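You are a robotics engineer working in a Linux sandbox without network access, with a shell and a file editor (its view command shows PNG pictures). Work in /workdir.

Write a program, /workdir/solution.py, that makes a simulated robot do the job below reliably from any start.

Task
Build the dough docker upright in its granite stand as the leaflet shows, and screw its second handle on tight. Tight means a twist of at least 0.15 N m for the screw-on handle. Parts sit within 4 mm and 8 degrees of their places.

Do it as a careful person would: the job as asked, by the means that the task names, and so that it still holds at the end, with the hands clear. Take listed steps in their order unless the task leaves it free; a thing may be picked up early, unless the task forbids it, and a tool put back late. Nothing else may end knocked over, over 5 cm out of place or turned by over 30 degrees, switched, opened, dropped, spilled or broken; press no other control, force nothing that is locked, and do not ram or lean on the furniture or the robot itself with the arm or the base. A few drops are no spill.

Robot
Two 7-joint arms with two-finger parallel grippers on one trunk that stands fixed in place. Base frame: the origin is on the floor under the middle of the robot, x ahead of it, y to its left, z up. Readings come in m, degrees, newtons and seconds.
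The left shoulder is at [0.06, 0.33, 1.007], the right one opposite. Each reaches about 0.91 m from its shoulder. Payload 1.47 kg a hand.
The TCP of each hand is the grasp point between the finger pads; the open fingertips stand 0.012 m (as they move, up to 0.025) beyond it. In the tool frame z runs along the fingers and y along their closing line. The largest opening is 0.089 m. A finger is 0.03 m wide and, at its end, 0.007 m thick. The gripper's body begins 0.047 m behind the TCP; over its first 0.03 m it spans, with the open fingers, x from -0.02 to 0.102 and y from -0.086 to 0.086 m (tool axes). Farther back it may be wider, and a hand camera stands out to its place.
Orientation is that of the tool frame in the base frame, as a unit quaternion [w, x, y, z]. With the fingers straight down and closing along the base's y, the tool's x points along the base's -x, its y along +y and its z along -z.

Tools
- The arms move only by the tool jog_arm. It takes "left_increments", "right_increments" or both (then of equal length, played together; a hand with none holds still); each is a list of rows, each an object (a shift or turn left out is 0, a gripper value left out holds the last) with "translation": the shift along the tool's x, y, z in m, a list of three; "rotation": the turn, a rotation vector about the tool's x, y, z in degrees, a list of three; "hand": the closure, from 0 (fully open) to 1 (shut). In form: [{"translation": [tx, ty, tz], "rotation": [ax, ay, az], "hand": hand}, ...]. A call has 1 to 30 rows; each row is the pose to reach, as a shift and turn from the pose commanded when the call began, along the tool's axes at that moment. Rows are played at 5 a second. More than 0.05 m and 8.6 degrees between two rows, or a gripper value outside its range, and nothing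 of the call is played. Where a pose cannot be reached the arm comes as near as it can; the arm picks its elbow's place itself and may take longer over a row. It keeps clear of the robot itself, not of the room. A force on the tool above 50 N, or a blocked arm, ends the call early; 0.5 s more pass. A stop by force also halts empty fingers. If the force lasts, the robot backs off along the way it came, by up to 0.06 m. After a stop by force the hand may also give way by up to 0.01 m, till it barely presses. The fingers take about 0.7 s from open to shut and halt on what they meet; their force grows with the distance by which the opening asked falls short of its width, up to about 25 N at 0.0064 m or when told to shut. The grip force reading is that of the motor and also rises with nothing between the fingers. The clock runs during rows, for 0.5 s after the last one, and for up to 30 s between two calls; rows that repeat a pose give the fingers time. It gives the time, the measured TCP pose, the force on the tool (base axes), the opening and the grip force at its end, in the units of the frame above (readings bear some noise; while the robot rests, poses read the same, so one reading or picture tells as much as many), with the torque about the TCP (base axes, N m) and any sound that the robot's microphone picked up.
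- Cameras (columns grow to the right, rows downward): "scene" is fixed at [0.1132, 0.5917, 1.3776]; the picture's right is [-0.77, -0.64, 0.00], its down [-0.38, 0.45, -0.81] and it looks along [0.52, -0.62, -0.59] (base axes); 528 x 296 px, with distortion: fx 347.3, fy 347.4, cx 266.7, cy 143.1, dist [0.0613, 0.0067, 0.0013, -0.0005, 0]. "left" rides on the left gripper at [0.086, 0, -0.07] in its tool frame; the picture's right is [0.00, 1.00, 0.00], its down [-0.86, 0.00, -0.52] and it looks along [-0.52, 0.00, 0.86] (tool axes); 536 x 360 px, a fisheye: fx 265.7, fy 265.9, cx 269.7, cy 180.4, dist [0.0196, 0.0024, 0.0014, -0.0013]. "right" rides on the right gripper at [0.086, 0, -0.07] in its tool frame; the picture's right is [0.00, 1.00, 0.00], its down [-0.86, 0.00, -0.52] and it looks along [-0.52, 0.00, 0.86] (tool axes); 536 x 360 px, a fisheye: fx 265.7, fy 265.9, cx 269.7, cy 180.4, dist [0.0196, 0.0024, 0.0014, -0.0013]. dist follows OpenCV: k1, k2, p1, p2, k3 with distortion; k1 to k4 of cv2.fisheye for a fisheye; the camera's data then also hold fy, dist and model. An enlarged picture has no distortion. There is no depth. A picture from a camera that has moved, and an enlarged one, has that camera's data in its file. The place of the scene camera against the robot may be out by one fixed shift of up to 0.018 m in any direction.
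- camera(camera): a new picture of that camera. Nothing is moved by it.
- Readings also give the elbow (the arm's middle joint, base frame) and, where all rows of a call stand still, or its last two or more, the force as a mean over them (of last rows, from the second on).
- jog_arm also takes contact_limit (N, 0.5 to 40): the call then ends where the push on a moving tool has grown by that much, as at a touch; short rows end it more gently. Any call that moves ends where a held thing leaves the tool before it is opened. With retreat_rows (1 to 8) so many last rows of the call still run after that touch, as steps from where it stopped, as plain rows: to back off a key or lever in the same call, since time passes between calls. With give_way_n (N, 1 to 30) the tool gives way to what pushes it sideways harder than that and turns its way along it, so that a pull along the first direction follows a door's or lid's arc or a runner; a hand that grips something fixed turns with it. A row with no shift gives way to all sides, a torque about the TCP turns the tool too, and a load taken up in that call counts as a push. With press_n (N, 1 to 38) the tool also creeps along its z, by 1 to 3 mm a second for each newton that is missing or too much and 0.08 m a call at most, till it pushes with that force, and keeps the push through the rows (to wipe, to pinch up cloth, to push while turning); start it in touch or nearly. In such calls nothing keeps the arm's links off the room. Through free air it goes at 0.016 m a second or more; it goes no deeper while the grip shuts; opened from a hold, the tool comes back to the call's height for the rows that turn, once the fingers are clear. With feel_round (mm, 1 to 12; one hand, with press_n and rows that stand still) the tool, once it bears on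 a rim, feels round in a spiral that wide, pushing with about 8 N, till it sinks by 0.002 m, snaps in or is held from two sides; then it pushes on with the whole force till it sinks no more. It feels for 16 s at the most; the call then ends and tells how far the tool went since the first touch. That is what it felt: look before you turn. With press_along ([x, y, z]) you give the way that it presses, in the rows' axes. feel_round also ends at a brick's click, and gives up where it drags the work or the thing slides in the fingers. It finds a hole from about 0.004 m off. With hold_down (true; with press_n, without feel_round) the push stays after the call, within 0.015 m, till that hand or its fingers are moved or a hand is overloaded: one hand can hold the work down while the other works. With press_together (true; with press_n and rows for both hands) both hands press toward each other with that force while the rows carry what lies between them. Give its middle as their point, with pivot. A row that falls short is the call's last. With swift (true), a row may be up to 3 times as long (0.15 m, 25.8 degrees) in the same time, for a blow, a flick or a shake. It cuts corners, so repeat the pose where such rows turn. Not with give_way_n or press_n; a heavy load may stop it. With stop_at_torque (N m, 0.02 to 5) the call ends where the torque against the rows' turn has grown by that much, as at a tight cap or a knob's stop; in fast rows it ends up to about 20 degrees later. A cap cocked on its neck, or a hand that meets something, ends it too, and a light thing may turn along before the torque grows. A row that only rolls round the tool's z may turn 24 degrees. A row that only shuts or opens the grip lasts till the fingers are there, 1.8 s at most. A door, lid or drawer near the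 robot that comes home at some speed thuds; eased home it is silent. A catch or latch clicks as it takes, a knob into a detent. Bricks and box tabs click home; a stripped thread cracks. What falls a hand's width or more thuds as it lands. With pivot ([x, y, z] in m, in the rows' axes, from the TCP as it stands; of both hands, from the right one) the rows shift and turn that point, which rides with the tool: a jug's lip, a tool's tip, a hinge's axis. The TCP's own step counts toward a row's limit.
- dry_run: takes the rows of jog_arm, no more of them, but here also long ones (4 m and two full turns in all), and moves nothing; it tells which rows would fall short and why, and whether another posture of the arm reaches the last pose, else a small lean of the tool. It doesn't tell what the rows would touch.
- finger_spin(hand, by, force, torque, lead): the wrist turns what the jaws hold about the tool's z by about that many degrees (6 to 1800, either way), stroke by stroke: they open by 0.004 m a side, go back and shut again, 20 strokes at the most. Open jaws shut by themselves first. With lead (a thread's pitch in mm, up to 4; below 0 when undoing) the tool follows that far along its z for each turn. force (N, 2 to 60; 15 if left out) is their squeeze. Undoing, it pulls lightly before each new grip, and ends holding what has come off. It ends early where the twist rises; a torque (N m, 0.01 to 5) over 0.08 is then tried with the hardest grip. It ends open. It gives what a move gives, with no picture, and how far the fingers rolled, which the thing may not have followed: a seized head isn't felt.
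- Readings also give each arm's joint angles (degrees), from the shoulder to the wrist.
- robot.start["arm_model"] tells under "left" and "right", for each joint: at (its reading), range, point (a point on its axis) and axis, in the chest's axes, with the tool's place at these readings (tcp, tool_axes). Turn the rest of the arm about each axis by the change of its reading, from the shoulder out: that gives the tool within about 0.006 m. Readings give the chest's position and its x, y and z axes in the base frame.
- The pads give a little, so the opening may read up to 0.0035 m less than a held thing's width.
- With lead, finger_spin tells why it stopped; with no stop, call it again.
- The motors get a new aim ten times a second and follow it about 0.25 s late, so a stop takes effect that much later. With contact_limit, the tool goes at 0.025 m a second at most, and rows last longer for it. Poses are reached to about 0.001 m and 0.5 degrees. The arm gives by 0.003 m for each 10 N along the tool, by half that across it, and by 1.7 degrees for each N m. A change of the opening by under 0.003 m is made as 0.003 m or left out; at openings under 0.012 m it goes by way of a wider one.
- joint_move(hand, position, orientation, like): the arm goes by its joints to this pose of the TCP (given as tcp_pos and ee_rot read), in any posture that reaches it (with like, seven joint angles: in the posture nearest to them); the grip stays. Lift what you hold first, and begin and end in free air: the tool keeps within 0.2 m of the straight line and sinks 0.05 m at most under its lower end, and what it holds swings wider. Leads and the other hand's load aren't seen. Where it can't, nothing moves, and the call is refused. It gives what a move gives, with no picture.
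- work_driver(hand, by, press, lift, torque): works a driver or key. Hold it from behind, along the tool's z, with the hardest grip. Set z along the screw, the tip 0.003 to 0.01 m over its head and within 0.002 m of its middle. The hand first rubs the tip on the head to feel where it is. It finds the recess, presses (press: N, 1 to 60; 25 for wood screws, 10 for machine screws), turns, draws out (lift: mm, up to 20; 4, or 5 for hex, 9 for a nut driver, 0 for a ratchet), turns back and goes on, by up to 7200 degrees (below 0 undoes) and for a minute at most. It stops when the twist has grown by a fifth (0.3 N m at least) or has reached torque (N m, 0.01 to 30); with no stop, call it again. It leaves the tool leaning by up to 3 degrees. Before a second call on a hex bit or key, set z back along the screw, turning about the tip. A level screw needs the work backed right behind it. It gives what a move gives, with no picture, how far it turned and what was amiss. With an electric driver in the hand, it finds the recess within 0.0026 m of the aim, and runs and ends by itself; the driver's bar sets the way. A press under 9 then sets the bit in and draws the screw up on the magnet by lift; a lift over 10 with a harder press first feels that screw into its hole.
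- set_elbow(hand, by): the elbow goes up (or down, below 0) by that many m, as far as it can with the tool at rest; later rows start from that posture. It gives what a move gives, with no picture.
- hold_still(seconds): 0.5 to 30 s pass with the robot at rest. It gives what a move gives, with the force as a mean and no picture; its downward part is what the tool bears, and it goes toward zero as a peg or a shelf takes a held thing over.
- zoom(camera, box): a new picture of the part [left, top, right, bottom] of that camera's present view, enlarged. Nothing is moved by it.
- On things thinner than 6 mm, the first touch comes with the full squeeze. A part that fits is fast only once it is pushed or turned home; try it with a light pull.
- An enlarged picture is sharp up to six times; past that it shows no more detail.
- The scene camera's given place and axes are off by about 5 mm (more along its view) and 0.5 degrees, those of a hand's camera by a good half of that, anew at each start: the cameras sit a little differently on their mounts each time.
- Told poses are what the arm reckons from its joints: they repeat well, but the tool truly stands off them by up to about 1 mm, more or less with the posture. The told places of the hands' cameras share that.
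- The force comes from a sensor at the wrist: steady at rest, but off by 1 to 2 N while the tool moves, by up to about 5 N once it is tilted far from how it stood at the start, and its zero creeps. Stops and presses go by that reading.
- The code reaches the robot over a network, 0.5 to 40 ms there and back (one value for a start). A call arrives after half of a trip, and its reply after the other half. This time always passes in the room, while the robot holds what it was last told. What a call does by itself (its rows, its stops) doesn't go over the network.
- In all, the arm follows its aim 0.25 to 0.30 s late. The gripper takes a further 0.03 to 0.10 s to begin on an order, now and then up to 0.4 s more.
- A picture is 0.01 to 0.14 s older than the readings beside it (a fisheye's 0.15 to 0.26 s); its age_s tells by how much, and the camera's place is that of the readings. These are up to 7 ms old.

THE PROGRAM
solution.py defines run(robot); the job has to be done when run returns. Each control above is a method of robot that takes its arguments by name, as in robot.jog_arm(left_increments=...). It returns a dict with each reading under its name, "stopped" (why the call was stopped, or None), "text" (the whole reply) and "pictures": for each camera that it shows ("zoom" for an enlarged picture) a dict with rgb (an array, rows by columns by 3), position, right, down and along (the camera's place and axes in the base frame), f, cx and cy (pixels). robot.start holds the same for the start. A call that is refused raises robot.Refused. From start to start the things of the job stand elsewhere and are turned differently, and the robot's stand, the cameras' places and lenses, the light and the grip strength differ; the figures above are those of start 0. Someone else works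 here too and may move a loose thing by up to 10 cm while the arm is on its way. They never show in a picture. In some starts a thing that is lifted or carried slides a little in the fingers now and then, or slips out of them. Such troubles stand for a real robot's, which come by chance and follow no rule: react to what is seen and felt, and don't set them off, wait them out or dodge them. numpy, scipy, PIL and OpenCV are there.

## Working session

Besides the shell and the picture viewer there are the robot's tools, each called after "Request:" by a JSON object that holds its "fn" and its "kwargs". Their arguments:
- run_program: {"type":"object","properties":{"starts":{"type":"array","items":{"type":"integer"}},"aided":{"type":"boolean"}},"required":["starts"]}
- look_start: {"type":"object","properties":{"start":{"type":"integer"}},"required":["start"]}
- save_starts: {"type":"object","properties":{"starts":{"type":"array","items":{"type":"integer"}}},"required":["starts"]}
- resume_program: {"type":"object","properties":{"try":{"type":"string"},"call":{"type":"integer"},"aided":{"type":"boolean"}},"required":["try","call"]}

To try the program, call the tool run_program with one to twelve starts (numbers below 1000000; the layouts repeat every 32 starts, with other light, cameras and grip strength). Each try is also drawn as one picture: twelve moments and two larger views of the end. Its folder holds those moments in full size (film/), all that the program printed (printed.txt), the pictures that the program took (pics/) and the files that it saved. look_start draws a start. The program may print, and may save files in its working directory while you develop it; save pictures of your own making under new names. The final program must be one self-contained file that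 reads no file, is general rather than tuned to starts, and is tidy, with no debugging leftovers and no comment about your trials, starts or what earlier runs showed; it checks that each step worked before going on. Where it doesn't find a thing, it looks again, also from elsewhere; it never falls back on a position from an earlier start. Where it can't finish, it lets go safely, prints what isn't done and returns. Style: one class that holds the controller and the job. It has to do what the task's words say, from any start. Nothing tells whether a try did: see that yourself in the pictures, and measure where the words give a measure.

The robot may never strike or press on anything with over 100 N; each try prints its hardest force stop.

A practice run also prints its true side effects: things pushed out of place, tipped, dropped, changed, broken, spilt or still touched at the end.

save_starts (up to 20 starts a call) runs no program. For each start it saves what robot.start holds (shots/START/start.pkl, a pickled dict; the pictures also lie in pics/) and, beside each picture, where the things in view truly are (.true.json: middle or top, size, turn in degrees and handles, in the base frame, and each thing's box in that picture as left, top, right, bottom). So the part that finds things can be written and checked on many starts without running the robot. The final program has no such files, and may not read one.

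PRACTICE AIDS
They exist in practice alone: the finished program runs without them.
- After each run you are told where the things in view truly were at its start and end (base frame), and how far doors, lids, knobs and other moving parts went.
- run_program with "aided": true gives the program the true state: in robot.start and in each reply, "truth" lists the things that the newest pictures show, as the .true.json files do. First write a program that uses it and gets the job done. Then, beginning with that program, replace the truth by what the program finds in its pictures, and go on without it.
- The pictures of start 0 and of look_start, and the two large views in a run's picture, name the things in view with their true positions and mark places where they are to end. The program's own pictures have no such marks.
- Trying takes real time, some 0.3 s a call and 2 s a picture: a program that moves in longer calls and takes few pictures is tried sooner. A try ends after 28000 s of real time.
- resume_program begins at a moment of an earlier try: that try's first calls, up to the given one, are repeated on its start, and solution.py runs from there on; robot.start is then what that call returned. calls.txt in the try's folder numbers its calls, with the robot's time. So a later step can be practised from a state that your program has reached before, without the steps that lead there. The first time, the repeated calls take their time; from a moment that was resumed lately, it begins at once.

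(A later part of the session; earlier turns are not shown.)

```bash
cd /workdir; cat src/a_geometry.py src/b_shapes.py
```

```text
"""Builds the dough docker in its granite stand and screws the second handle on.

The hand cameras find each part by laying a model's edges on the pictures. Every move of a part is planned
as a whole, from grasp to release, against the arm's reach and the things around it, and is checked afterwards.
Lengths are in metres, angles in degrees, and poses are 4 x 4 matrices in the base frame."""
from contextlib import suppress
from types import SimpleNamespace as Record

import cv2
import numpy as np
from scipy.sparse.csgraph import dijkstra
from scipy.spatial.transform import Rotation

MM = 0.001
UP = np.array([0.0, 0.0, 1.0])


# ------------------------------------------------------------------------------------------------ geometry
def length(vectors):
    return np.sqrt(np.sum(np.square(vectors), axis=-1))


def unit(vectors):
    return vectors / (length(vectors)[..., None] + 1e-12)


def angle(a, b):
    return np.degrees(np.arccos(np.clip(np.sum(unit(a) * unit(b), axis=-1), -1, 1)))


def heading(direction):
    return np.degrees(np.arctan2(direction[1], direction[0]))


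def grid(*axes):
    return np.stack(np.meshgrid(*axes, indexing="ij"), -1).reshape(-1, len(axes)).astype(float)


def frame(place=(0, 0, 0), turn=(0, 0, 0)):
    """A pose from a place and a rotation vector."""
    pose = np.eye(4)
    pose[:3, :3] = cv2.Rodrigues(np.radians(np.asarray(turn, float)))[0]
    pose[:3, 3] = place
    return pose


def turn_of(pose):
    return Rotation.from_matrix(pose[..., :3, :3]).as_rotvec(degrees=True)


def spin(degrees):
    return frame(turn=(0, 0, degrees))


def pitch(degrees):
    return frame(turn=(0, degrees, 0))


def rise(height):
    return frame((0, 0, height))


def shifted(pose, by):
    """A pose, or each of a stack of poses, shifted along the base's axes."""
    pose = pose.copy()
    pose[..., :3, 3] += by
    return pose


def relative(pose, other):
    """The other pose as seen from the first."""
    return np.linalg.inv(pose) @ other


def line(start, end, step, turn_step):
    """Poses from just after the start to the end, at most a step and a turn apart."""
    change = relative(start, end)
    shift, turn = change[:3, 3], turn_of(change)
    count = int(max(length(shift) / step, length(turn) / turn_step)) + 1
    return [start @ frame(shift * share, turn * share) for share in np.arange(1, count + 1) / count]


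def apply(pose, points):
    """Points carried by a pose, or by each of a stack of poses."""
    place = pose[..., None, :3, 3] if pose.ndim > 2 else pose[:3, 3]
    return points @ np.swapaxes(pose[..., :3, :3], -1, -2) + place


def downward(place, yaw, tilt):
    """A tool pose with the camera's side toward the yaw and the fingers tilted that way from straight down."""
    return frame(place, (0, 0, yaw)) @ frame(turn=(180, 0, 0)) @ pitch(tilt)


def polyline(corners, step):
    """Points along a line through the corners, and its direction at each: rows of six."""
    rows = []
    for a, b in zip(np.array(corners[:-1], float), np.array(corners[1:], float)):
        count = max(1, round(length(b - a) / step))
        rows += [np.r_[a + (b - a) * (i + 0.5) / count, unit(b - a)] for i in range(count)]
    return np.array(rows)


def circle(radius, z, count=24):
    a = np.arange(count) * 2 * np.pi / count
    return np.stack([radius * np.cos(a), radius * np.sin(a), 0 * a + z, -np.sin(a), np.cos(a), 0 * a], 1)


def rectangle(half_x, half_y, z, count=32):
    corners = [(x * half_x, y * half_y, z) for x, y in ((1, 1), (-1, 1), (-1, -1), (1, -1), (1, 1))]
    return polyline(corners, 4 * (half_x + half_y) / count)


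def moved(pose, rows):
    """Rows of point and direction, carried by a pose."""
    return np.c_[apply(pose, rows[:, :3]), rows[:, 3:] @ pose[:3, :3].T]


def distance_outside(solids, points):
    """The signed distance of points from a stack of prisms: discs, and blocks with sharp or rounded edges."""
    nearest = np.inf
    for bottom, top, half_x, half_y, corner in solids:
        rounding = corner * (corner < half_x)
        x, y = np.abs(points[..., 0]) - half_x + corner, np.abs(points[..., 1]) - half_y + corner
        side = np.hypot(np.maximum(x, 0), np.maximum(y, 0)) + np.minimum(np.maximum(x, y), 0) - corner + rounding
        end = np.maximum(bottom - points[..., 2], points[..., 2] - top) + rounding
        outside = np.hypot(np.maximum(side, 0), np.maximum(end, 0))
        nearest = np.minimum(nearest, outside + np.minimum(np.maximum(side, end), 0) - rounding)
    return nearest


def carried(poses, balls):
    """Balls (rows of middle and radius) carried by each of a stack of poses."""
    middles = apply(poses, balls[:, :3])
    return np.concatenate([middles, np.broadcast_to(balls[:, 3:], middles.shape[:-1] + (1,))], -1)


def clearance(things, balls):
    """For each set of balls: the least gap to any of the things, less the berth that is kept from it."""
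    least = np.full(balls.shape[:-2], np.inf)
    for thing in things:
        gaps = distance_outside(thing.shape.solids, apply(np.linalg.inv(thing.pose), balls[..., :3])) - balls[..., 3]
        least = np.minimum(least, gaps.min(-1) - thing.shape.berth)
    return least


# ------------------------------------------------------------------------------------------------ the things
TABLE_TOP = 0.74
BOARD_TOP = 0.748
RING_HEIGHT = 0.009
STAND_HEIGHT = 0.042
SOCKET_FLOOR = 0.008
FLANGE_TOP = 0.0745
AXLE_LENGTH = 0.2105
AXLE_TIP = SOCKET_FLOOR + AXLE_LENGTH
THREAD_PITCH = 0.00125
FULL_TURNS = 6
TUMBLING = (0.005, 0.005, 0.003, 10, 10, 10)
SLIDING = (0.01, 0.01, 0.001, 0.3, 0.3, 5)
LEVEL = (0.005, 0.005, 0.0001, 0.03, 0.03, 8)


def disc(bottom, top, radius):
    return bottom, top, radius, radius, radius


def block(bottom, top, half_x, half_y, corner=0.0):
    return bottom, top, half_x, half_y, corner


def curved_edges(bottom, top, half_x, half_y, corner):
    """A prism's upright edges and, on a block with rounded corners, its level ones too.

    Rows: a point on the edge's core, its direction, the way out of the prism, and the radius."""
    core_x, core_y, rounded = half_x - corner, half_y - corner, 0 < corner < half_x
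    low, high = bottom + corner * rounded, top - corner * rounded
    rows = []
    for x, y in grid((-1, 1), (-1, 1)):
        step = max(0.003, (high - low) / 60)
        lines = [([(x * core_x, y * core_y, low), (x * core_x, y * core_y, high)], (x, y, 0))]
        if rounded:
            z = high if y > 0 else low
            lines += [([(x * core_x, -core_y, z), (x * core_x, core_y, z)], (x, 0, y)),
                      ([(-core_x, x * core_y, z), (core_x, x * core_y, z)], (0, x, y))]
        rows += [np.r_[row, unit(np.array(out)), corner] for ends, out in lines for row in polyline(ends, step)]
    return np.array(rows)


def shape_of(name, solids, marks=(), rests=(), **traits):
    """A rigid thing: prisms stacked along its z axis, and the edges by which a camera finds it.

    Rests are the ways it may lie with its middle over the origin; the first few (plain) do to spot it at the
    search step. Leans and rolls are the turns that are tried on a close look. Slack is how far a fit may stray
    from its start, tint is the range of its redness, and berth is the gap that the robot keeps from it."""
    shape = Record(name=name, solids=solids, middle=np.array([0, 0, (solids[0][0] + solids[0][1]) / 2]), plain=None,
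                   step=0.004, leans=(0, -18, 18), rolls=(0,), slack=TUMBLING, tint=(-9, 9), berth=0.001, outlined=True)
    vars(shape).update(traits)
    rims, curves, balls = [], [np.zeros((0, 10))], []
    for solid in solids:
        bottom, top, half_x, half_y, corner = solid
        count, inset = int(np.clip(half_x / 0.0004, 12, 48)), 0.15 * MM
        ends = [circle(half_x - inset, z, count) if corner == half_x else
                rectangle(half_x - inset, half_y - inset, z, count) for z in (bottom + inset, top - inset)]
        rims += [] if 0 < corner < half_x else ends
        curves.append(curved_edges(*solid))
        radius = min(half_x, (top - bottom) / 2)
        balls += [(0, 0, z, radius) for z in np.linspace(bottom + radius, top - radius, 1 + int((top - bottom) / 0.012))]
        balls += list(np.vstack(ends)[::3, :4] * [1, 1, 1, 0])
    shape.edges = np.vstack([*marks, *(rims if shape.outlined else [])])
    shape.curves = np.vstack(curves if shape.outlined else curves[:1])
    shape.balls = np.array(balls)
    shape.rests = [rest @ frame(-shape.middle) for rest in rests]
    return shape


def postures(height, leans, headings, spins=(0,)):
    """Poses over the origin whose z axis leans by each of the leans toward each of the headings."""
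    return [frame((0, 0, height), (0, 0, heading)) @ pitch(lean) @ spin(turn)
            for lean in leans for heading in headings for turn in spins]


def ring_shape(name, radius, marks, rolls, **traits):
    rests = postures(BOARD_TOP + 0.0045, [0], [0], rolls) + postures(TABLE_TOP + 0.0045, [0], [0], rolls)
    rests += postures(BOARD_TOP + 0.0025, [22], range(0, 360, 45), rolls)
    return shape_of(name, [disc(0, RING_HEIGHT, radius)], marks, rests, plain=len(rolls), rolls=rolls, **traits)


def spiked_outline():
    tooth = polyline([(0.0209, -0.0024, 0.0085), (0.0279, -0.0011, 0.008), (0.0279, 0.0011, 0.008),
                      (0.0209, 0.0024, 0.0085)], 0.003)
    web = circle(0.0209, 0.0087, 36)[1:3]
    return np.vstack([moved(spin(a), np.vstack([tooth, web])) for a in range(0, 360, 30)])


def lying(height):
    return postures(height + 0.014, [90], range(0, 360, 10))


WHEEL = ring_shape("spiked wheel", 0.028, [spiked_outline(), circle(0.0055, 0.0087)], (0, -10, 10), outlined=False,
                   tint=(-9, 0.12))
SPACER = ring_shape("red spacer", 0.015, [circle(0.0058, 0.0087)], (0,), tint=(0.2, 9), step=0.003)
COLLAR = ring_shape("steel collar", 0.01585, [circle(0.0060, 0.0088)], (0,), tint=(-9, 0.12), step=0.003)
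HANDLE = shape_of("screw-on handle", [block(0.012, 0.070, 0.013, 0.013, 0.003), disc(0, 0.012, 0.014)],
                  rests=lying(BOARD_TOP - 0.004) + postures(BOARD_TOP + 0.037, [0], range(0, 90, 15))
                  + postures(BOARD_TOP + 0.025, [180], range(0, 90, 15)),
                  leans=range(-12, 13, 6), rolls=(0, -30, 30), tint=(0.09, 0.4), berth=0.002)
AXLE = shape_of("axle", [block(0, 0.068, 0.013, 0.013, 0.003), disc(0.068, FLANGE_TOP, 0.016),
                         disc(FLANGE_TOP, 0.201, 0.005), disc(0.201, AXLE_LENGTH, 0.0036)],
                rests=lying(BOARD_TOP - 0.004) + postures(BOARD_TOP + 0.030, [0], range(0, 90, 15))
                + postures(BOARD_TOP + 0.028, [30, 45, 60], range(-135, -40, 10)),
                leans=range(-12, 13, 3), rolls=(0, -30, 30), tint=(0.09, 0.4), berth=0.003)
STAND = shape_of("granite stand", [block(0, STAND_HEIGHT, 0.06, 0.06)], [rectangle(0.0154, 0.0154, STAND_HEIGHT)],
                 postures(TABLE_TOP + 0.021, [0], range(0, 90, 6)), step=0.008, slack=LEVEL, berth=0.003)
HOLDER = shape_of("wooden holder", [block(0, 0.028, 0.027, 0.027)], [rectangle(0.0145, 0.0145, 0.028)],
                  postures(BOARD_TOP + 0.014, [0], range(0, 90, 15)), slack=SLIDING, berth=0.003)
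BOARD = shape_of("board", [block(-0.008, 0, 0.16, 0.13)], [rectangle(0.16, 0.13, 0, 80)],
                 postures(BOARD_TOP - 0.004, [0], [0]), step=0.008, slack=SLIDING, outlined=False)
LEAFLET = shape_of("leaflet", [block(0, 0.3, 0.002, 0.21)],
                   [moved(frame((-0.002, -0.125, 0.046)) @ pitch(90), rectangle(0.034, 0.034, 0, 48)),
                    moved(frame((-0.002, 0, 0.149)) @ pitch(90), rectangle(0.149, 0.21, 0, 48))],
                   postures(TABLE_TOP + 0.134, [30], range(-15, 16, 3)), step=0.008, slack=SLIDING, berth=0.004,
                   outlined=False)
WALL = shape_of("wall", [block(0, 2, 2, 0.5)], [polyline([(-0.2, 0.5, 0), (0.2, 0.5, 0)], 0.005)], berth=0.012,
                outlined=False)
TABLE = shape_of("table", [block(-0.1, 0, 2, 2)])
PILLAR = shape_of("part of the waiting arm", [disc(0, 0.6, 0.09)], berth=0.015)
FINGERS = shape_of("open fingers", [disc(-0.001, 0.001, 0.001)], outlined=False, slack=[0.003] * 3 + [0.3] * 3, marks=[
    polyline(np.array(line) * [MM, side * MM, MM], 0.7 * MM) for side in (-1, 1) for line in (
        [(-14.7, 44.4, -24), (-14.7, 44.4, 6)], [(-10, 44.4, 10.65), (11, 44.4, 10.65)],
        [(16.7, 50.8, -1.6), (16.7, 50.8, 8.4)], [(15.1, 47.4, 10.4), (15.1, 50.4, 10.4)],
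        [(15.5, 52.7, -19.6), (15.5, 52.7, -7.6)])])

STACK = [WHEEL, SPACER] * 6 + [WHEEL, COLLAR]


def beyond_boards(things, points):
    """How far points lie outside the nearest board, seen from above; negative on it."""
    return np.min([distance_outside([block(-1, 1, 0.16, 0.13)], apply(np.linalg.inv(thing.pose), points))
                   for thing in things if thing.shape is BOARD], axis=0)


def ring_rest(ring, things, outward):
    """The pose in which a ring would rest a little further outward: level, or tipped over a board's edge."""
    middle, radius = apply(ring.pose, ring.shape.middle), ring.shape.solids[0][2]
    gaps = beyond_boards(things, middle + MM * np.vstack([np.zeros(3), np.eye(3)]))
    gap = gaps[0] + outward
    lean = np.arctan((BOARD_TOP - TABLE_TOP) / (gap + 0.83 * radius)) if 0 < gap < radius else 0
    height = (TABLE_TOP if gap > 0 else BOARD_TOP) + radius * np.sin(lean) + RING_HEIGHT / 2 * np.cos(lean)
    tipped = frame((*middle[:2], height), np.degrees(lean) * np.cross(UP, unit(gaps[1:] - gaps[0])))
    return tipped @ spin(heading(ring.pose[:3, 0])) @ frame(-ring.shape.middle)
```

```bash
cd /workdir; cat src/c_vision.py
```

```text
# ------------------------------------------------------------------------------------------------ seeing
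FAINTLY_SEEN = 0.3
CLEARLY_SEEN = 0.42


def view_of(picture, pose, hiding=()):
    """A picture with its camera at a pose; what the hiding balls cover is left out."""
    view = Record(rgb=picture["rgb"].astype(np.float32), pose=pose, maps={},
                  clear=np.zeros(picture["rgb"].shape[:2], np.float32),
                  focal=np.float32([picture["f"], picture.get("fy", picture["f"])]),
                  centre=np.float32([picture["cx"], picture["cy"]]) - 0.5,
                  dist=picture["dist"] if picture.get("model") == "fisheye" else None)
    view.clear[4:-4, 4:-4] = 1
    for ball in hiding:
        if angle(ball[:3] - pose[:3, 3], pose[:3, 2]) < 60:
            outline = project(view, ball[:3] + circle(ball[3] + 2 * MM, 0)[:, :3] @ pose[:3, :3].T)
            cv2.fillConvexPoly(view.clear, outline.astype(np.int32), 0)
    return view


def project(view, points, shifts=None):
    """The pixels of points in the base frame; with shifts, those of the points at each of the shifts."""
    x, y, z = np.moveaxis((points - view.pose[:3, 3]) @ view.pose[:3, :3], -1, 0)
    if shifts is not None:
        x, y, z = np.float32([x, y, z])[:, None] + np.float32(shifts @ view.pose[:3, :3]).T[..., None]
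    if view.dist is None:
        stretch = 1 / np.maximum(z, 1e-3)
    else:
        off_axis = np.sqrt(x * x + y * y) + 1e-9
        a, (k1, k2, k3, k4) = np.arctan2(off_axis, z), view.dist
        aa = a * a
        stretch = a * (1 + aa * (k1 + aa * (k2 + aa * (k3 + aa * k4)))) / off_axis
    return np.stack([x * stretch * view.focal[0] + view.centre[0], y * stretch * view.focal[1] + view.centre[1]], -1)


def sample(image, pixels):
    """An image's values at any array of pixels; zero outside it."""
    flat = pixels.reshape(-1, 2).astype(np.float32)
    padded = np.concatenate([flat, np.zeros((512 - len(flat) % 512, 2), np.float32)]).reshape(-1, 512, 2)
    values = cv2.remap(image, padded, None, cv2.INTER_LINEAR)
    return values.reshape(-1, *image.shape[2:])[:len(flat)].reshape(pixels.shape[:-1] + image.shape[2:])


def contrast(view, pixels, normals, blur=1):
    """How much more the colour changes across the given directions than along them, and what is in sight."""
    if blur not in view.maps:
        smooth = cv2.GaussianBlur(view.rgb, (0, 0), blur)
        gx, gy = (cv2.Sobel(smooth, cv2.CV_32F, d, 1 - d) * (blur / 8) for d in (1, 0))
        view.maps[blur] = np.dstack([(gx * gx - gy * gy).sum(2), 2 * (gx * gy).sum(2), 1 + 0 * gx[..., 0]])
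        view.maps[blur] *= view.clear[..., None]
    slope = sample(view.maps[blur], pixels)
    nx, ny = normals[..., 0], normals[..., 1]
    return np.sqrt(np.maximum(slope[..., 0] * (nx * nx - ny * ny) + slope[..., 1] * 2 * nx * ny, 0)), slope[..., 2]


def redness(view, points, shifts):
    """How far the colour at the points leans from grey or pale wood to brown or red, and what is in sight."""
    if "redness" not in view.maps:
        tint = np.log(cv2.GaussianBlur(view.rgb, (0, 0), 1) + 8) @ np.float32([1, -1.5, 0.5])
        view.maps["redness"] = np.dstack([tint * view.clear, view.clear])
    return sample(view.maps["redness"], project(view, points, shifts))


def visible_edges(shape, eye, most):
    """At most so many of the edges of a shape that an eye (in the shape's frame) sees."""
    core, along, out, radius = np.split(shape.curves, [3, 6, 9], axis=1)
    across = unit(np.cross(along, eye - core))
    facing = np.sum(across * out, axis=1, keepdims=True)
    grazed = np.c_[core + radius * np.sign(facing) * across, along][np.abs(facing[:, 0]) > 0.707]
    rows = np.vstack([shape.edges, grazed])
    rows = rows[np.linspace(0, len(rows) - 1, min(most, len(rows))).astype(int)]
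    if shape.outlined:
        steps = np.array([1.5, 3, 6, 10, 15, 21, 28, 38, 50, 65, 85])[:, None, None] * MM
        rows = rows[distance_outside(shape.solids, rows[:, :3] + unit(eye - rows[:, :3]) * steps).min(0) > -0.35 * MM]
    return rows


def drawn_edges(view, shape, pose, most=400):
    """A shape's visible edges in a view: own-frame points, pixels, normals, and pixels a metre."""
    rows = visible_edges(shape, (view.pose[:3, 3] - pose[:3, 3]) @ pose[:3, :3], most)
    points = apply(pose, np.array([rows[:, :3], rows[:, :3] + rows[:, 3:] * 1e-4]))
    pixels, further = project(view, points)
    scale = view.focal[0] / length(points[0] - view.pose[:3, 3]).mean()
    return rows[:, :3], pixels, unit(further - pixels)[:, ::-1] * [-1, 1], scale


def nearest_edges(view, pixels, normals, reach):
    """For each pixel: how far along its normal the likeliest edge lies, and how distinct that is."""
    steps = np.arange(-np.ceil(reach), np.ceil(reach) + 1)
    found = contrast(view, pixels[:, None] + normals[:, None] * steps[:, None], normals[:, None])[0]
    before, here, after = found[:, :-2], found[:, 1:-1], found[:, 2:]
    worth = here / (here + 6) * ((here >= before) & (here > after)) * np.exp(-(steps[1:-1] / reach) ** 2)
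    best = (np.arange(len(pixels)), worth.argmax(1))
    fraction = 0.5 * (after - before)[best] / np.maximum((2 * here - before - after)[best], 1e-6)
    return steps[1:-1][best[1]] + np.clip(fraction, -0.5, 0.5), (here / (here + 3) * (worth > 0))[best]


def nudged(pose, middle, change):
    """The pose shifted and turned about the shape's middle, in base axes."""
    about = apply(pose, middle)
    return frame(about + change[:3], change[3:]) @ shifted(pose, -about)


def fit(views, shape, start, slack, reach):
    """Lay a shape's edges on those in the views; slack is the spread allowed to its three shifts and three turns.

    Returns the thing with its pose, and the share of its edges that were found as its support."""
    change, slack, support = np.zeros(6), np.array(slack, float), 0.0
    probes = np.diag([1e-4] * 3 + [0.1] * 3)
    for shrink in (1, 0.8, 0.6, 0.45, 0.3, 0.2, 0.1, 0):
        pose = nudged(start, shape.middle, change)
        varied = np.array([nudged(start, shape.middle, change + p) for p in probes])
        rows, marks = [], []
        for view in views:
            points, pixels, normals, scale = drawn_edges(view, shape, pose)
            seen = sample(view.clear, pixels) > 0.5
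            if seen.sum() < min(35, len(seen) / 4):
                continue
            points, pixels, normals = points[seen], pixels[seen], normals[seen]
            width, noise = max(2.5, 0.7 * MM * scale, reach * shrink * scale), max(0.7, 0.2 * MM * scale)
            offset, distinct = nearest_edges(view, pixels, normals, width)
            moves = ((project(view, apply(varied, points)) - pixels) * normals).sum(-1).T / probes.diagonal()
            rows.append(np.c_[moves / noise, offset / noise, distinct, 0 * offset + 0.4 * width / noise])
            marks.append(distinct * np.exp(-0.5 * (offset / (1.5 * noise)) ** 2))
        if not rows:
            return Record(shape=shape, pose=start, support=0.0)
        rows, step = np.vstack(rows), np.zeros(6)
        moves, (offset, distinct, spread) = rows[:, :6], rows[:, 6:].T
        for _ in range(3):
            weight = 0.3 * distinct ** 2 / (1 + ((offset - moves @ step) / spread) ** 2) ** 2
            step = np.linalg.solve(moves.T * weight @ moves + np.diag(slack ** -2),
                                   moves.T * weight @ offset - change / slack ** 2)
        change, support = change + step, float(np.concatenate(marks).mean())
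    return Record(shape=shape, pose=nudged(start, shape.middle, change), support=support)


def match(views, shape, pose, shifts, step):
    """How well a shape's edges match the views at each of the shifts, which lie a step apart."""
    marks, counts = np.zeros(len(shifts)), np.full(len(shifts), 15.0)
    for view in views:
        points, _, normals, scale = drawn_edges(view, shape, pose, 71)
        pixels = project(view, apply(pose, points), shifts)
        found, seen = contrast(view, pixels, np.float32(normals), int(np.clip(round(0.5 * step * scale), 1, 8)))
        marks += (found / (found + 8)).sum(1)
        counts += seen.sum(1)
    return marks / counts


def best_fit(views, shape, poses, shifts, step, slack, tries=3):
    """The best fit that starts from one of the poses at one of the shifts."""
    marks = np.array([match(views, shape, pose, shifts, step) for pose in poses])
    starts = [shifted(poses[i], shifts[marks[i].argmax()]) for i in np.argsort(-marks.max(1))[:tries]]
    return max((fit(views, shape, start, slack, 1.5 * step) for start in starts), key=lambda thing: thing.support)


def around(reach, step):
    """Level shifts up to the reach."""
    return grid(*[np.linspace(-reach, reach, 2 * round(reach / step) + 1)] * 2, [0])


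def middle_of(thing):
    return apply(thing.pose, thing.shape.middle)


def has_tint(views, shape, middles):
    """Whether the colour round each of the middles could be that of the shape."""
    tint, seen = sum(redness(view, circle(0.009, 0.003, 6)[:, :3], middles) for view in views).T
    tint = tint / np.maximum(seen, 0.5)
    return np.sum((tint > shape.tint[0]) & (tint < shape.tint[1]), axis=0) >= 4


def best_views(views, place, count=3):
    """The views that show a place largest and unhidden."""
    def worth(view):
        way = place - view.pose[:3, 3]
        seen = sample(view.clear, project(view, place + around(0.02, 0.02))).mean()
        return seen * (unit(way) @ view.pose[:3, 2]) / length(way)
    return sorted(views, key=worth)[-count:]


def likely_places(views, shape, places, count):
    """Those of the places where a shape matches best, well apart from each other."""
    rests = shape.rests[:shape.plain]
    places = places[has_tint(views, shape, places + apply(rests[0], shape.middle))]
    tiles = np.floor(places[:, :2] / (30 * shape.step)) @ [1000, 1]
    marks = np.zeros(len(places))
    for tile in np.unique(tiles):
        inside = tiles == tile
        centre = places[inside].mean(0)
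        near = best_views(views, centre + UP * TABLE_TOP)
        marks[inside] = np.max([match(near, shape, shifted(rest, centre), places[inside] - centre, shape.step)
                                for rest in rests], axis=0)
    found = []
    while len(found) < count and marks.any():
        found.append(places[marks.argmax()])
        marks[length(places - found[-1]) < 7 * shape.step] = 0
    return found


def find(views, shape, low, high, count, others=()):
    """Up to count things of a shape between two corners of the table, the surest first, apart from the others."""
    places = grid(np.arange(low[0], high[0], shape.step), np.arange(low[1], high[1], shape.step), [0])
    places = places[clearance(others, np.c_[places + UP * (BOARD_TOP + 0.008), np.zeros(len(places))][:, None]) > 0]
    fits = [best_fit(best_views(views, place + UP * TABLE_TOP), shape, [shifted(rest, place) for rest in shape.rests],
                     around(2 * shape.step, shape.step), shape.step, shape.slack)
            for place in likely_places(views, shape, places, count + 3)]
    found, apart = [], 1.6 * shape.solids[0][2]
    for thing in sorted(fits, key=lambda thing: -thing.support):
        if thing.support > FAINTLY_SEEN and all(length(middle_of(thing) - middle_of(f)) > apart for f in found):
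            found.append(thing)
    return found[:count]


def guesses(part):
    """The poses that a roughly placed part may truly have, but for a level shift."""
    shape = part.shape
    return [part.pose @ frame(shape.middle, (x, y, 0)) @ spin(roll) @ frame(-shape.middle)
            for x, y, roll in grid(shape.leans, shape.leans, shape.rolls)]


def settled(views, thing, room):
    """A part fitted anew as resting on the table or a board, and level where it nearly is."""
    shape, pose, sway = thing.shape, thing.pose, 3
    if shape in STACK:
        rests = [fit(views, shape, ring_rest(thing, room, outward), (0.003, 0.003, 2e-5, 0.3, 0.3, 3), 0.003)
                 for outward in (-0.002, 0.002)]
        rest = max(rests, key=lambda rest: rest.support)
        if rest.support > 0.75 * thing.support:
            return rest
    elif angle(pose[:3, 2], UP) < 15:
        pose, sway = frame(middle_of(thing), (0, 0, heading(pose[:3, 0]))) @ frame(-shape.middle), 0.01
    balls = carried(pose, shape.balls)
    gap = min((balls[:, 2] - balls[:, 3]).min() - np.array([TABLE_TOP, BOARD_TOP]), key=abs)
    if abs(gap) > 0.005:
        return thing
    sight = middle_of(thing) - views[-1].pose[:3, 3]
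    return best_fit(views, shape, [shifted(pose, -gap * sight / sight[2])], around(0.006, MM), MM,
                    (0.003, 0.003, 1e-5, sway, sway, 3))


def level_fit(views, thing, reach):
    """The stand, or a part on it, fitted anew at its height and within a reach of its place."""
    poses = [thing.pose @ spin(roll) for roll in thing.shape.rolls]
    return best_fit(views, thing.shape, poses, around(reach, MM), MM, LEVEL)


def in_fingers(views, part, tool):
    """A held part fitted anew, as it may have slid or swung between the pads."""
    poses = [tool @ pitch(swing) @ relative(tool, part.pose) for swing in (0, -8, 8, -16, 16)]
    shifts = grid(np.arange(-6, 7) * MM, [0], np.arange(-6, 7) * MM) @ tool[:3, :3].T
    unmoved = fit(views, part.shape, part.pose, (0.002, 0.002, 0.001, 2, 2, 4), 0.002)
    slid = best_fit(views, part.shape, poses, shifts, MM, (0.002, 0.002, 0.002, 4, 4, 4))
    return slid if slid.support > max(unmoved.support, CLEARLY_SEEN) + 0.08 else unmoved


def scene_in(views, wanted, spare):
    """The furnishings, the stand and the wanted parts; of each kind, spare less sure finds are taken too."""
    def one(shape, low, high):
        found = find(views, shape, low, high, 1)
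        if not found:
            raise RuntimeError(f"the {shape.name} isn't to be seen")
        return found[0]

    stand = one(STAND, (0.4, -0.35), (0.9, 0.35))
    y = stand.pose[1, 3]
    boards = [one(BOARD, (0.4, y + low), (0.85, y + high)) for low, high in ((-0.5, -0.12), (0.12, 0.5))]
    near, right = boards[0].pose[:2, 3] - (0.16, 0.13)
    wall = best_fit(views, WALL, [frame((near + 0.2, right - 0.5, TABLE_TOP))],
                    grid([0], np.arange(-0.26, -0.07, 0.003), [0]), 0.003, (*LEVEL[:5], 0.1))
    low, high = (near - 0.03, wall.pose[1, 3] + 0.505), (near + 0.55, boards[1].pose[1, 3] + 0.3)
    standing = [wall, one(LEAFLET, (near + 0.3, y - 0.3), (near + 0.65, y + 0.3)),
                *find(views, HOLDER, (near, right), (near + 0.32, right + 0.26), 1)]
    parts = []
    for shape in (SPACER, AXLE, HANDLE, WHEEL, COLLAR):
        count = sum(other is shape for other in wanted)
        parts += find(views, shape, low, high, count + spare, [*standing, stand, *parts]) if count else []
    return [Record(shape=TABLE, pose=rise(TABLE_TOP)), *boards, *standing], stand, parts
```

```bash
cd /workdir; cat src/d_arm.py src/e_plans.py src/z_dev.py
```

```text
# ------------------------------------------------------------------------------------------------ hand and arm
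FULL_OPENING = 0.0888
HALF_PAD = 0.015
PARKED = np.array([0.46, 0.37, 1.12])
CAMERA = frame((0.086, 0, -0.07)) @ pitch(-31.15) @ spin(90)
PALM = np.array([(x, y, -55, 8) for x in (-17, 0, 17) for y in (-24, 0, 24)]
                + [(0, -25, -74, 27), (0, 25, -74, 27), (0, -15, -112, 37), (0, 15, -112, 37), (0, 0, -155, 45),
                   (0, 0, -200, 48), (-44, 0, -95, 19), (-44, 0, -113, 19), (90, 0, -86, 24), (69, 0, -105, 14),
                   (50, 0, -120, 14)]) * MM


def finger_reach(opening):
    """How far the fingertips stand beyond the TCP."""
    return np.sqrt(0.055 ** 2 - (opening / 2 - 0.008935) ** 2) - 0.03004


def hand_balls(opening):
    """The hand as rows of middle and radius, in the tool frame."""
    pad, tip = opening / 2 / MM, finger_reach(opening) / MM
    finger = [(x, pad + 4, tip - back, 4) for x in (-11, -3.7, 3.7, 11) for back in (4, 12, 21, 30)]
    finger += [(x, pad + y, tip, 0) for x in (-15, 15) for y in (0, 7)]
    finger += [(0, pad + 10, tip - 44, 16), (0, 37 + 0.7 * pad, -48, 19), (0, 42, -68, 22)]
    return np.vstack([np.array(finger) * [MM, side * MM, MM, MM] for side in (-1, 1)] + [PALM])


def arm_of(model, chest):
    """An arm's joints and, as its neighbours, the other arm's column and parked hand."""
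    tool = frame(model["tcp"])
    tool[:3, :3] = np.array(model["tool_axes"]).T
    points = apply(chest, np.array(model["point"]))
    across = [1, -np.sign(points[0, 1]), 1]
    neighbours = [Record(shape=PILLAR, pose=frame(np.abs(place) * across))
                  for place in ((*points[0, :2], TABLE_TOP), PARKED - [0.02, 0, 0])]
    return Record(at=np.array(model["at"]), limits=np.array(model["range"]).T, tool=chest @ tool, points=points,
                  axes=unit(np.array(model["axis"]) @ chest[:3, :3].T), neighbours=neighbours)


def forward(arm, joints):
    """For rows of joint angles: the tool's pose, a point on each joint's axis, and that axis."""
    link, points, axes = np.tile(np.eye(4), (len(joints), 1, 1)), [], []
    for point, axis, turn in zip(arm.points, arm.axes, np.radians(joints - arm.at).T[..., None, None]):
        points.append(link[:, :3, :3] @ point + link[:, :3, 3])
        axes.append(link[:, :3, :3] @ axis)
        twist = np.zeros((4, 4))
        twist[:3] = np.c_[np.cross(np.eye(3), axis), np.cross(point, axis)]
        link = link @ (np.eye(4) + np.sin(turn) * twist + (1 - np.cos(turn)) * (twist @ twist))
    return link @ arm.tool, np.stack(points, 1), np.stack(axes, 1)


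def inverse(arm, poses, seeds=None):
    """Joint angles with the elbow upright for each of the poses, and whether they reach it."""
    joints = np.tile([0.0, 17, 0, 80, 0, 60, 0], (len(poses), 1)) if seeds is None else seeds.copy()
    if seeds is None:
        joints[:, 0] = heading((poses[:, :3, 3] - 0.2 * poses[:, :3, 2] - arm.points[0]).T) * np.sign(arm.axes[0, 2])
    busy = np.arange(len(poses))
    for _ in range(24):
        if not len(busy):
            break
        tool, points, axes = forward(arm, joints[busy])
        turn = np.radians(turn_of(poses[busy, :3, :3] @ tool[:, :3, :3].transpose(0, 2, 1)))
        miss = np.c_[poses[busy, :3, 3] - tool[:, :3, 3], 0.3 * turn, -0.2 * np.radians(joints[busy, 2])]
        rates = np.dstack([np.cross(axes, tool[:, None, :3, 3] - points), 0.3 * axes, np.zeros((len(busy), 7))])
        rates[:, 2, 6] = 0.2
        step = np.linalg.solve(rates @ rates.transpose(0, 2, 1) + 1e-4 * np.eye(7), rates @ miss[..., None])[..., 0]
        step /= np.maximum(1, np.abs(step).max(1, keepdims=True) / 0.5)
        joints[busy] = np.clip(joints[busy] + np.degrees(step), *arm.limits)
        joints[:, 3] = np.maximum(joints[:, 3], 30)
        busy = busy[length(miss) > MM]
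    return joints, ~np.isin(np.arange(len(poses)), busy)


def strain(joints):
    """Zero for an easy posture; one where the arm is stretched, folded, or its wrist straight or wound up."""
    elbow, roll, bend, twist = np.abs(joints[:, 3:]).T
    excess = [(60 - elbow) / 22, (elbow - 140) / 22, (roll - 100) / 50, (35 - bend) / 20, (bend - 85) / 40,
              (twist - 100) / 55]
    return np.max(np.maximum(excess, 0), axis=0)


def arm_balls(points):
    """The arm as balls, from the points on its joints' axes."""
    shoulder, elbow, wrist = points[:, 1], points[:, 3], points[:, 5]
    middles = np.stack([(shoulder + elbow) / 2, elbow, 0.65 * elbow + 0.35 * wrist, 0.3 * elbow + 0.7 * wrist, wrist], 1)
    return np.dstack([middles, np.tile([0.08, 0.10, 0.075, 0.065, 0.07], (len(points), 1))])


# ------------------------------------------------------------------------------------------------ planning
APPROACH = 0.06
LIFT = 0.06
HOVER = 0.012
STROKE = 90
ROOM = 0.03


def gripping(width, opening, grips):
    """A kind of grip. Each has the tool's pose in the part's frame before and after the jaws have squared the
    part up, a cost, and a family within which the part can be put in the same places."""
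    poses, holds, costs, families = zip(*grips)
    return Record(width=width, opening=opening, poses=np.array(poses), holds=np.array(holds), costs=np.array(costs),
                  families=families)


def ring_grips(width, spiked=False):
    """Grips across a ring, with the pads' lower corner just over its underside."""
    grips = []
    for tilt, low in grid((15, 10, 20, 1, 25, -10, 30, 35, 40, 50), (0.0015, 0.003)):
        side, inset = np.sign(tilt), np.clip(0.0025 / np.tan(np.radians(abs(tilt))), 0.003, HALF_PAD)
        turns = range(15 * int(abs(tilt) <= 15), 360, 30) if spiked else range(0, 360, 15)
        pose = downward((-side * inset, 0, low), 0, tilt) @ frame((side * HALF_PAD, 0, -finger_reach(width)))
        grips += [(spin(turn) @ pose, spin(turn) @ pose, abs(tilt - 14) / 15 + 500 * low, (tilt, low)) for turn in turns]
    return gripping(width, width + 0.015, grips)


def rod_grips(width, opening, heights, tilts, turns, skews=(0,), across=np.eye(4)):
    """Grips on a rod, at heights along it (each with a cost) and with the fingertips more or less past its axis.

    A skew is a turn about the upright of a lying rod; across turns the jaws to close another way."""
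    grips = []
    for height, tilt, depth, turn, skew in grid(list(heights), tilts, (0.016, 0.010, 0.005, 0.001), turns, skews):
        hold = across @ downward((0, 0, 0), turn, tilt) @ rise(depth - finger_reach(width))
        cost = heights[height] + abs(tilt - 20) / 100 + 80 * (0.016 - depth) + abs(skew) / 30
        grips.append((frame((0, 0, height), (skew, 0, 0)) @ hold, rise(height) @ hold, cost,
                      (height, tilt, depth, turn % 90)))
    return gripping(width, opening, grips)


GRIPS = {
    WHEEL.name: [ring_grips(0.055, spiked=True)],
    SPACER.name: [ring_grips(0.030)],
    COLLAR.name: [ring_grips(0.032)],
    AXLE.name: [rod_grips(0.010, 0.036, {0.185: 0, 0.14: 0.3, 0.105: 0.3}, range(25, 100, 10), range(0, 360, 15))],
    HANDLE.name: [rod_grips(0.026, 0.046, {0.057: 0, 0.045: 0.1, 0.033: 0.4}, range(-120, 121, 10), range(0, 360, 90)),
                  rod_grips(0.026, 0.056, {0.052: 0, 0.033: 0}, range(-150, 151, 10), (0, 180), (-20, 0, 20)),
                  rod_grips(0.070, 0.086, {0.035: 0}, range(-180, 180, 10), (0, 180), (-14, -7, 0, 7, 14),
                            frame(turn=(90, 0, 0)))]}


def level_ahead(tools):
    """The level direction from the wrist to the camera's side."""
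    return unit(np.cross(UP, tools[..., :3, 1]))


def backed(tools, distance=APPROACH):
    return tools @ rise(-distance)


def lifted(tools):
    return shifted(tools, LIFT * unit(UP - 0.5 * tools[..., :3, 2]))


def efforts(arm, stages):
    """The cost of each of many moves, infinite where the arm can't make it, with the joint angles at its stages.

    A stage has the tool's poses, the balls that ride on it, and the things to keep clear of."""
    costs, joints = np.zeros(len(stages[0][0])), np.zeros((len(stages), len(stages[0][0]), 7))
    for tools, balls, things in stages:
        going = np.isfinite(costs)
        costs[going] += np.where(clearance(things, carried(tools[going], balls)) < 0, np.inf, 0)
    for number, (tools, balls, things) in enumerate(stages):
        going = np.isfinite(costs)
        joints[number, going], reached = inverse(arm, tools[going], joints[number - 1, going] if number else None)
        hard = strain(joints[number, going])
        standing = [thing for thing in things if thing.shape is not TABLE and thing.shape is not BOARD]
        gap = np.minimum(clearance(things + arm.neighbours, arm_balls(forward(arm, joints[number, going])[1])) / 5,
                         clearance(standing + arm.neighbours, carried(tools[going], balls)))
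        cramped = np.maximum(1 - gap / 0.008, 0)
        costs[going] += np.where(reached & (hard < 1) & (gap >= 0), (2 * hard ** 2 + cramped) / len(stages), np.inf)
    return costs + np.abs(joints[0, :, 6]) / 600, joints


def picking(part, grips, things):
    """The stages of taking a part with each of the grips."""
    tools = part.pose @ grips.poses
    wide, shut, with_part = hand_balls(grips.opening), hand_balls(grips.width), [*things, part]
    return [(backed(tools), hand_balls(FULL_OPENING), with_part), (backed(tools, APPROACH / 3), wide, with_part),
            (tools, wide, with_part), (tools, shut, things), (lifted(tools), shut, things)]


def plan_placing(arm, held, goal, things):
    """The best of a goal's poses for a held part, whose pose is given in the tool frame."""
    shape, grips, grip = held.shape, held.grips, np.linalg.inv(held.pose)
    down = goal.poses @ grip
    tilt = angle(grip[:3, 2], -UP)
    if goal.final and shape is HANDLE and tilt > 42:
        return Record(cost=np.inf)
    wide, shut = hand_balls(grips.opening), hand_balls(grips.width)
    laden = np.vstack([shut, carried(held.pose, shape.balls)])
    descents = goal.over - goal.poses[:, 2, 3]
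    above = shifted(down, UP * descents[:, None])
    behind = 0.045 + 0.0025 * max(tilt - 30, 0) * (shape is AXLE)
    lookouts = shifted(above, -behind * level_ahead(above)) if goal.final else above
    stages = [(lookouts, laden, things), (above, laden, things), ((above + down) / 2, shut, things),
              (down, shut, things), (down, wide, things), (backed(down), wide, things)]
    if goal.final and shape is HANDLE:
        stages += [(goal.poses @ spin(-turn) @ grip, wide, things) for turn in (STROKE / 2, STROKE)]
    costs, joints = efforts(arm, stages)
    i = np.argmin(costs + goal.costs)
    return Record(cost=costs[i] + goal.costs[i], final=goal.final, place=goal.poses[i], lookout=lookouts[i],
                  joints=joints[0, i], descent=descents[i])


def stances(shape):
    """The ways to put a part down over a spot, the handiest first."""
    return [np.eye(4), rise(0.014) @ pitch(90) @ frame(-shape.middle)] if shape is HANDLE else [np.eye(4)]


def free_spots(things, stand, count=14):
    """Level spots with room round them, and a cost for each that is low where both arms reach well."""
    boards = [thing for thing in things if thing.shape is BOARD]
    (x, right), (_, left) = boards[0].pose[:2, 3], boards[1].pose[:2, 3]
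    spots = grid(x + np.arange(-0.12, 0.13, 0.04), np.arange(right - 0.08, left + 0.09, 0.04), [BOARD_TOP - 0.004])
    rims = beyond_boards(things, spots)
    spots[:, 2] = np.where(rims < 0, BOARD_TOP, TABLE_TOP)
    room = clearance([thing for thing in things if thing.shape is not BOARD and thing.shape is not TABLE],
                     np.c_[spots, np.zeros(len(spots))][:, None])
    costs = 4 * length(spots[:, :2] - (0.56, stand.pose[1, 3] / 2)) + 20 * np.maximum(0.09 - room, 0)
    costs[(np.abs(rims) < 0.036) | (room < 0.04)] = np.inf
    best = np.argsort(costs)[:count]
    return spots[best], costs[best]


def route(arm, start, end, balls, things):
    """The postures by which an arm gets from one posture to another with the most room, or None."""
    shoulder = arm.points[0]
    inward = -np.sign(shoulder[1]) * np.array([-15, 5, 25, 45])
    hubs = np.array([frame(shoulder, (0, 0, yaw)) @ downward((far, 0, high), 0, 15)
                     for yaw in inward for far, high in ((0.46, -0.1), (0.46, 0.08), (0.6, 0.06))])
    stops = np.vstack([start, end, inverse(arm, hubs)[0]])
    first, second = np.triu_indices(len(stops), 1)
    shares = np.linspace(0, 1, 30)[:, None]
    tools, points, _ = forward(arm, (stops[first, None] * (1 - shares) + stops[second, None] * shares).reshape(-1, 7))
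    gaps = clearance(things + arm.neighbours, np.hstack([carried(tools, balls), arm_balls(points)]))
    gaps = gaps.reshape(len(first), -1)
    costs = np.zeros((len(stops), len(stops)))
    costs[first, second] = (40 + length(stops[first] - stops[second]) + 600 * np.mean(np.maximum(1 - gaps / ROOM, 0), 1))
    costs[first, second] *= gaps.min(1) > min(gaps[0, 0], gaps[0, -1], 0.004) - 0.002
    before = dijkstra(costs, directed=False, indices=1, return_predecessors=True)[1]
    way = [before[0]]
    while way[-1] > 1:
        way.append(before[way[-1]])
    return stops[way] if way[-1] == 1 else None




# ================================================================ development hooks
import pickle, time, os, builtins, traceback
_log = open("log.txt", "w")
def log(*a): builtins.print(*a, file=_log, flush=True)
def print(*a): builtins.print(_N[0], *a); log("PRINT", *a)
np.set_printoptions(suppress=True, linewidth=250, precision=4)
_B = DockerBuilder; _ME = []; _N = [0]; _LOOKS = []
_call = _B.call
def _logged_call(self, control, **k):
    _ME[:] = [self]; _N[0] += 1
    try: r = _call(self, control, **k)
    except RuntimeError as e: log(_N[0], control, "REFUSED", e); raise
    h = self.hand; s = self.state
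    open("clock.txt", "a").write(f"{_N[0]} {time.time():.1f} {s['time']}\n")
    opts = {a: (np.round(b, 2).tolist() if not isinstance(b, str) else b) for a, b in k.items() if "incre" not in a and a not in ("position", "orientation", "hand", "seconds", "camera")}
    rows = k.get(h + "_increments")
    if rows: opts["n"] = len(rows); opts.update({"hand": round(rows[0]["hand"], 2)} if "hand" in rows[0] else {})
    if control in ("zoom", "camera"): log(_N[0], control, h, opts)
    else: log(_N[0], control, h[0], opts, "t", s["time"], s[h + "_tcp_pos"], "q", np.round(s[h + "_joint angles"]).astype(int).tolist(), "w", s[h + "_grip_width"], "F", s.get(h + "_mean force") if control == "hold_still" else s[h + "_wrist_force"], "Tz", s[h + "_torque"][2], ("STOP " + r["stopped"]) if r["stopped"] else "", *[l for l in r["text"].split("\n") if "sound" in l or "heard" in l or "felt" in l or "short" in l])
    return r
_B.call = _logged_call
_view_of = view_of
def view_of(picture, pose, hiding=()):
    v = _view_of(picture, pose, hiding); v.number = _N[0]; v.hiding = hiding
    return v
def _truth(name, c):
    tr = _ME[0].state.get("truth") or []
    tr = [t for t in (tr["things"] if isinstance(tr, dict) else tr) if name.split()[-1] in t["name"]]
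    if not tr: return ""
    t = min(tr, key=lambda t: length(c - t["centre"]))
    return f"ERR {np.round((c - t['centre']) * 1000, 1)} T{t['tilt']} Y{t['yaw']}"
def _tell(tag, t):
    so = np.array(t.shape.solids); c = apply(t.pose, np.array([0, 0, (so[:, 0].min() + so[:, 1].max()) / 2]))
    log("   ", tag, t.shape.name, c, "sup %.2f tilt %.1f hd %.1f" % (t.support, angle(t.pose[:3, 2], UP), heading(t.pose[:3, 0])), _truth(t.shape.name, c))
_DEPTH = [0]
def _wrap_fit(name):
    inner = globals()[name]
    def outer(views, *a, **k):
        _DEPTH[0] += 1; t0 = time.process_time()
        try: r = inner(views, *a, **k)
        finally: _DEPTH[0] -= 1
        if not _DEPTH[0]:
            found = [*r[0][1:], r[1], *r[2]] if name == "scene_in" else [r]
            for t in found: _tell(name, t)
            if time.process_time() - t0 > 3: log("    cpu", name, round(time.process_time() - t0, 1))
            _LOOKS.append(dict(kind=name, views=[dict(number=v.number, hiding=v.hiding, pose=v.pose) for v in views], tool=_ME[0].tool(), found=[(t.shape.name, t.pose, t.support) for t in found], args=[(x.shape.name, x.pose) if isinstance(x, Record) and hasattr(x, "pose") else x.name if isinstance(x, Record) else None if name == "scene_in" else x for x in a[:2]], truth=_ME[0].state.get("truth")))
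            pickle.dump(_LOOKS, open("looks.pkl", "wb"))
        return r
    globals()[name] = outer
for _name in ("best_fit", "settled", "in_fingers", "level_fit", "scene_in"): _wrap_fit(_name)
def _wrap_method(name, show):
    inner = getattr(_B, name)
    def outer(self, *a, **k):
        t0 = time.process_time(); r = inner(self, *a, **k)
        log("  >", name, show(self, r, *a), "cpu %.1f" % (time.process_time() - t0)); return r
    setattr(_B, name, outer)
_wrap_method("plan_pick", lambda s, r, p, g: r and f"{p.shape.name} w {g.width} {r.hand} cost {r.cost:.2f} tilt {angle(r.grip[:3, 2], -UP):.0f} at {r.grip[:3, 3]}")
_wrap_method("plan_delivery", lambda s, r: f"final {r.final} cost {r.cost:.2f} place {r.place[:3, 3]} q {r.joints.round()}")
_wrap_method("calibrate", lambda s, r: f"{relative(CAMERA, s.mounts[s.hand])[:3, 3] * 1000} {turn_of(relative(CAMERA, s.mounts[s.hand]))}")
_wrap_method("persist", lambda s, r, *a: f"======== built {len(s.built)} setbacks {s.setbacks} {a[0]}")
_wrap_method("turn_down", lambda s, r, *a: f"twist {r:.2f}")
_run = run
def run(robot):
    try: _run(robot)
    except Exception: builtins.print(traceback.format_exc()[-1500:]); log(traceback.format_exc())
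```

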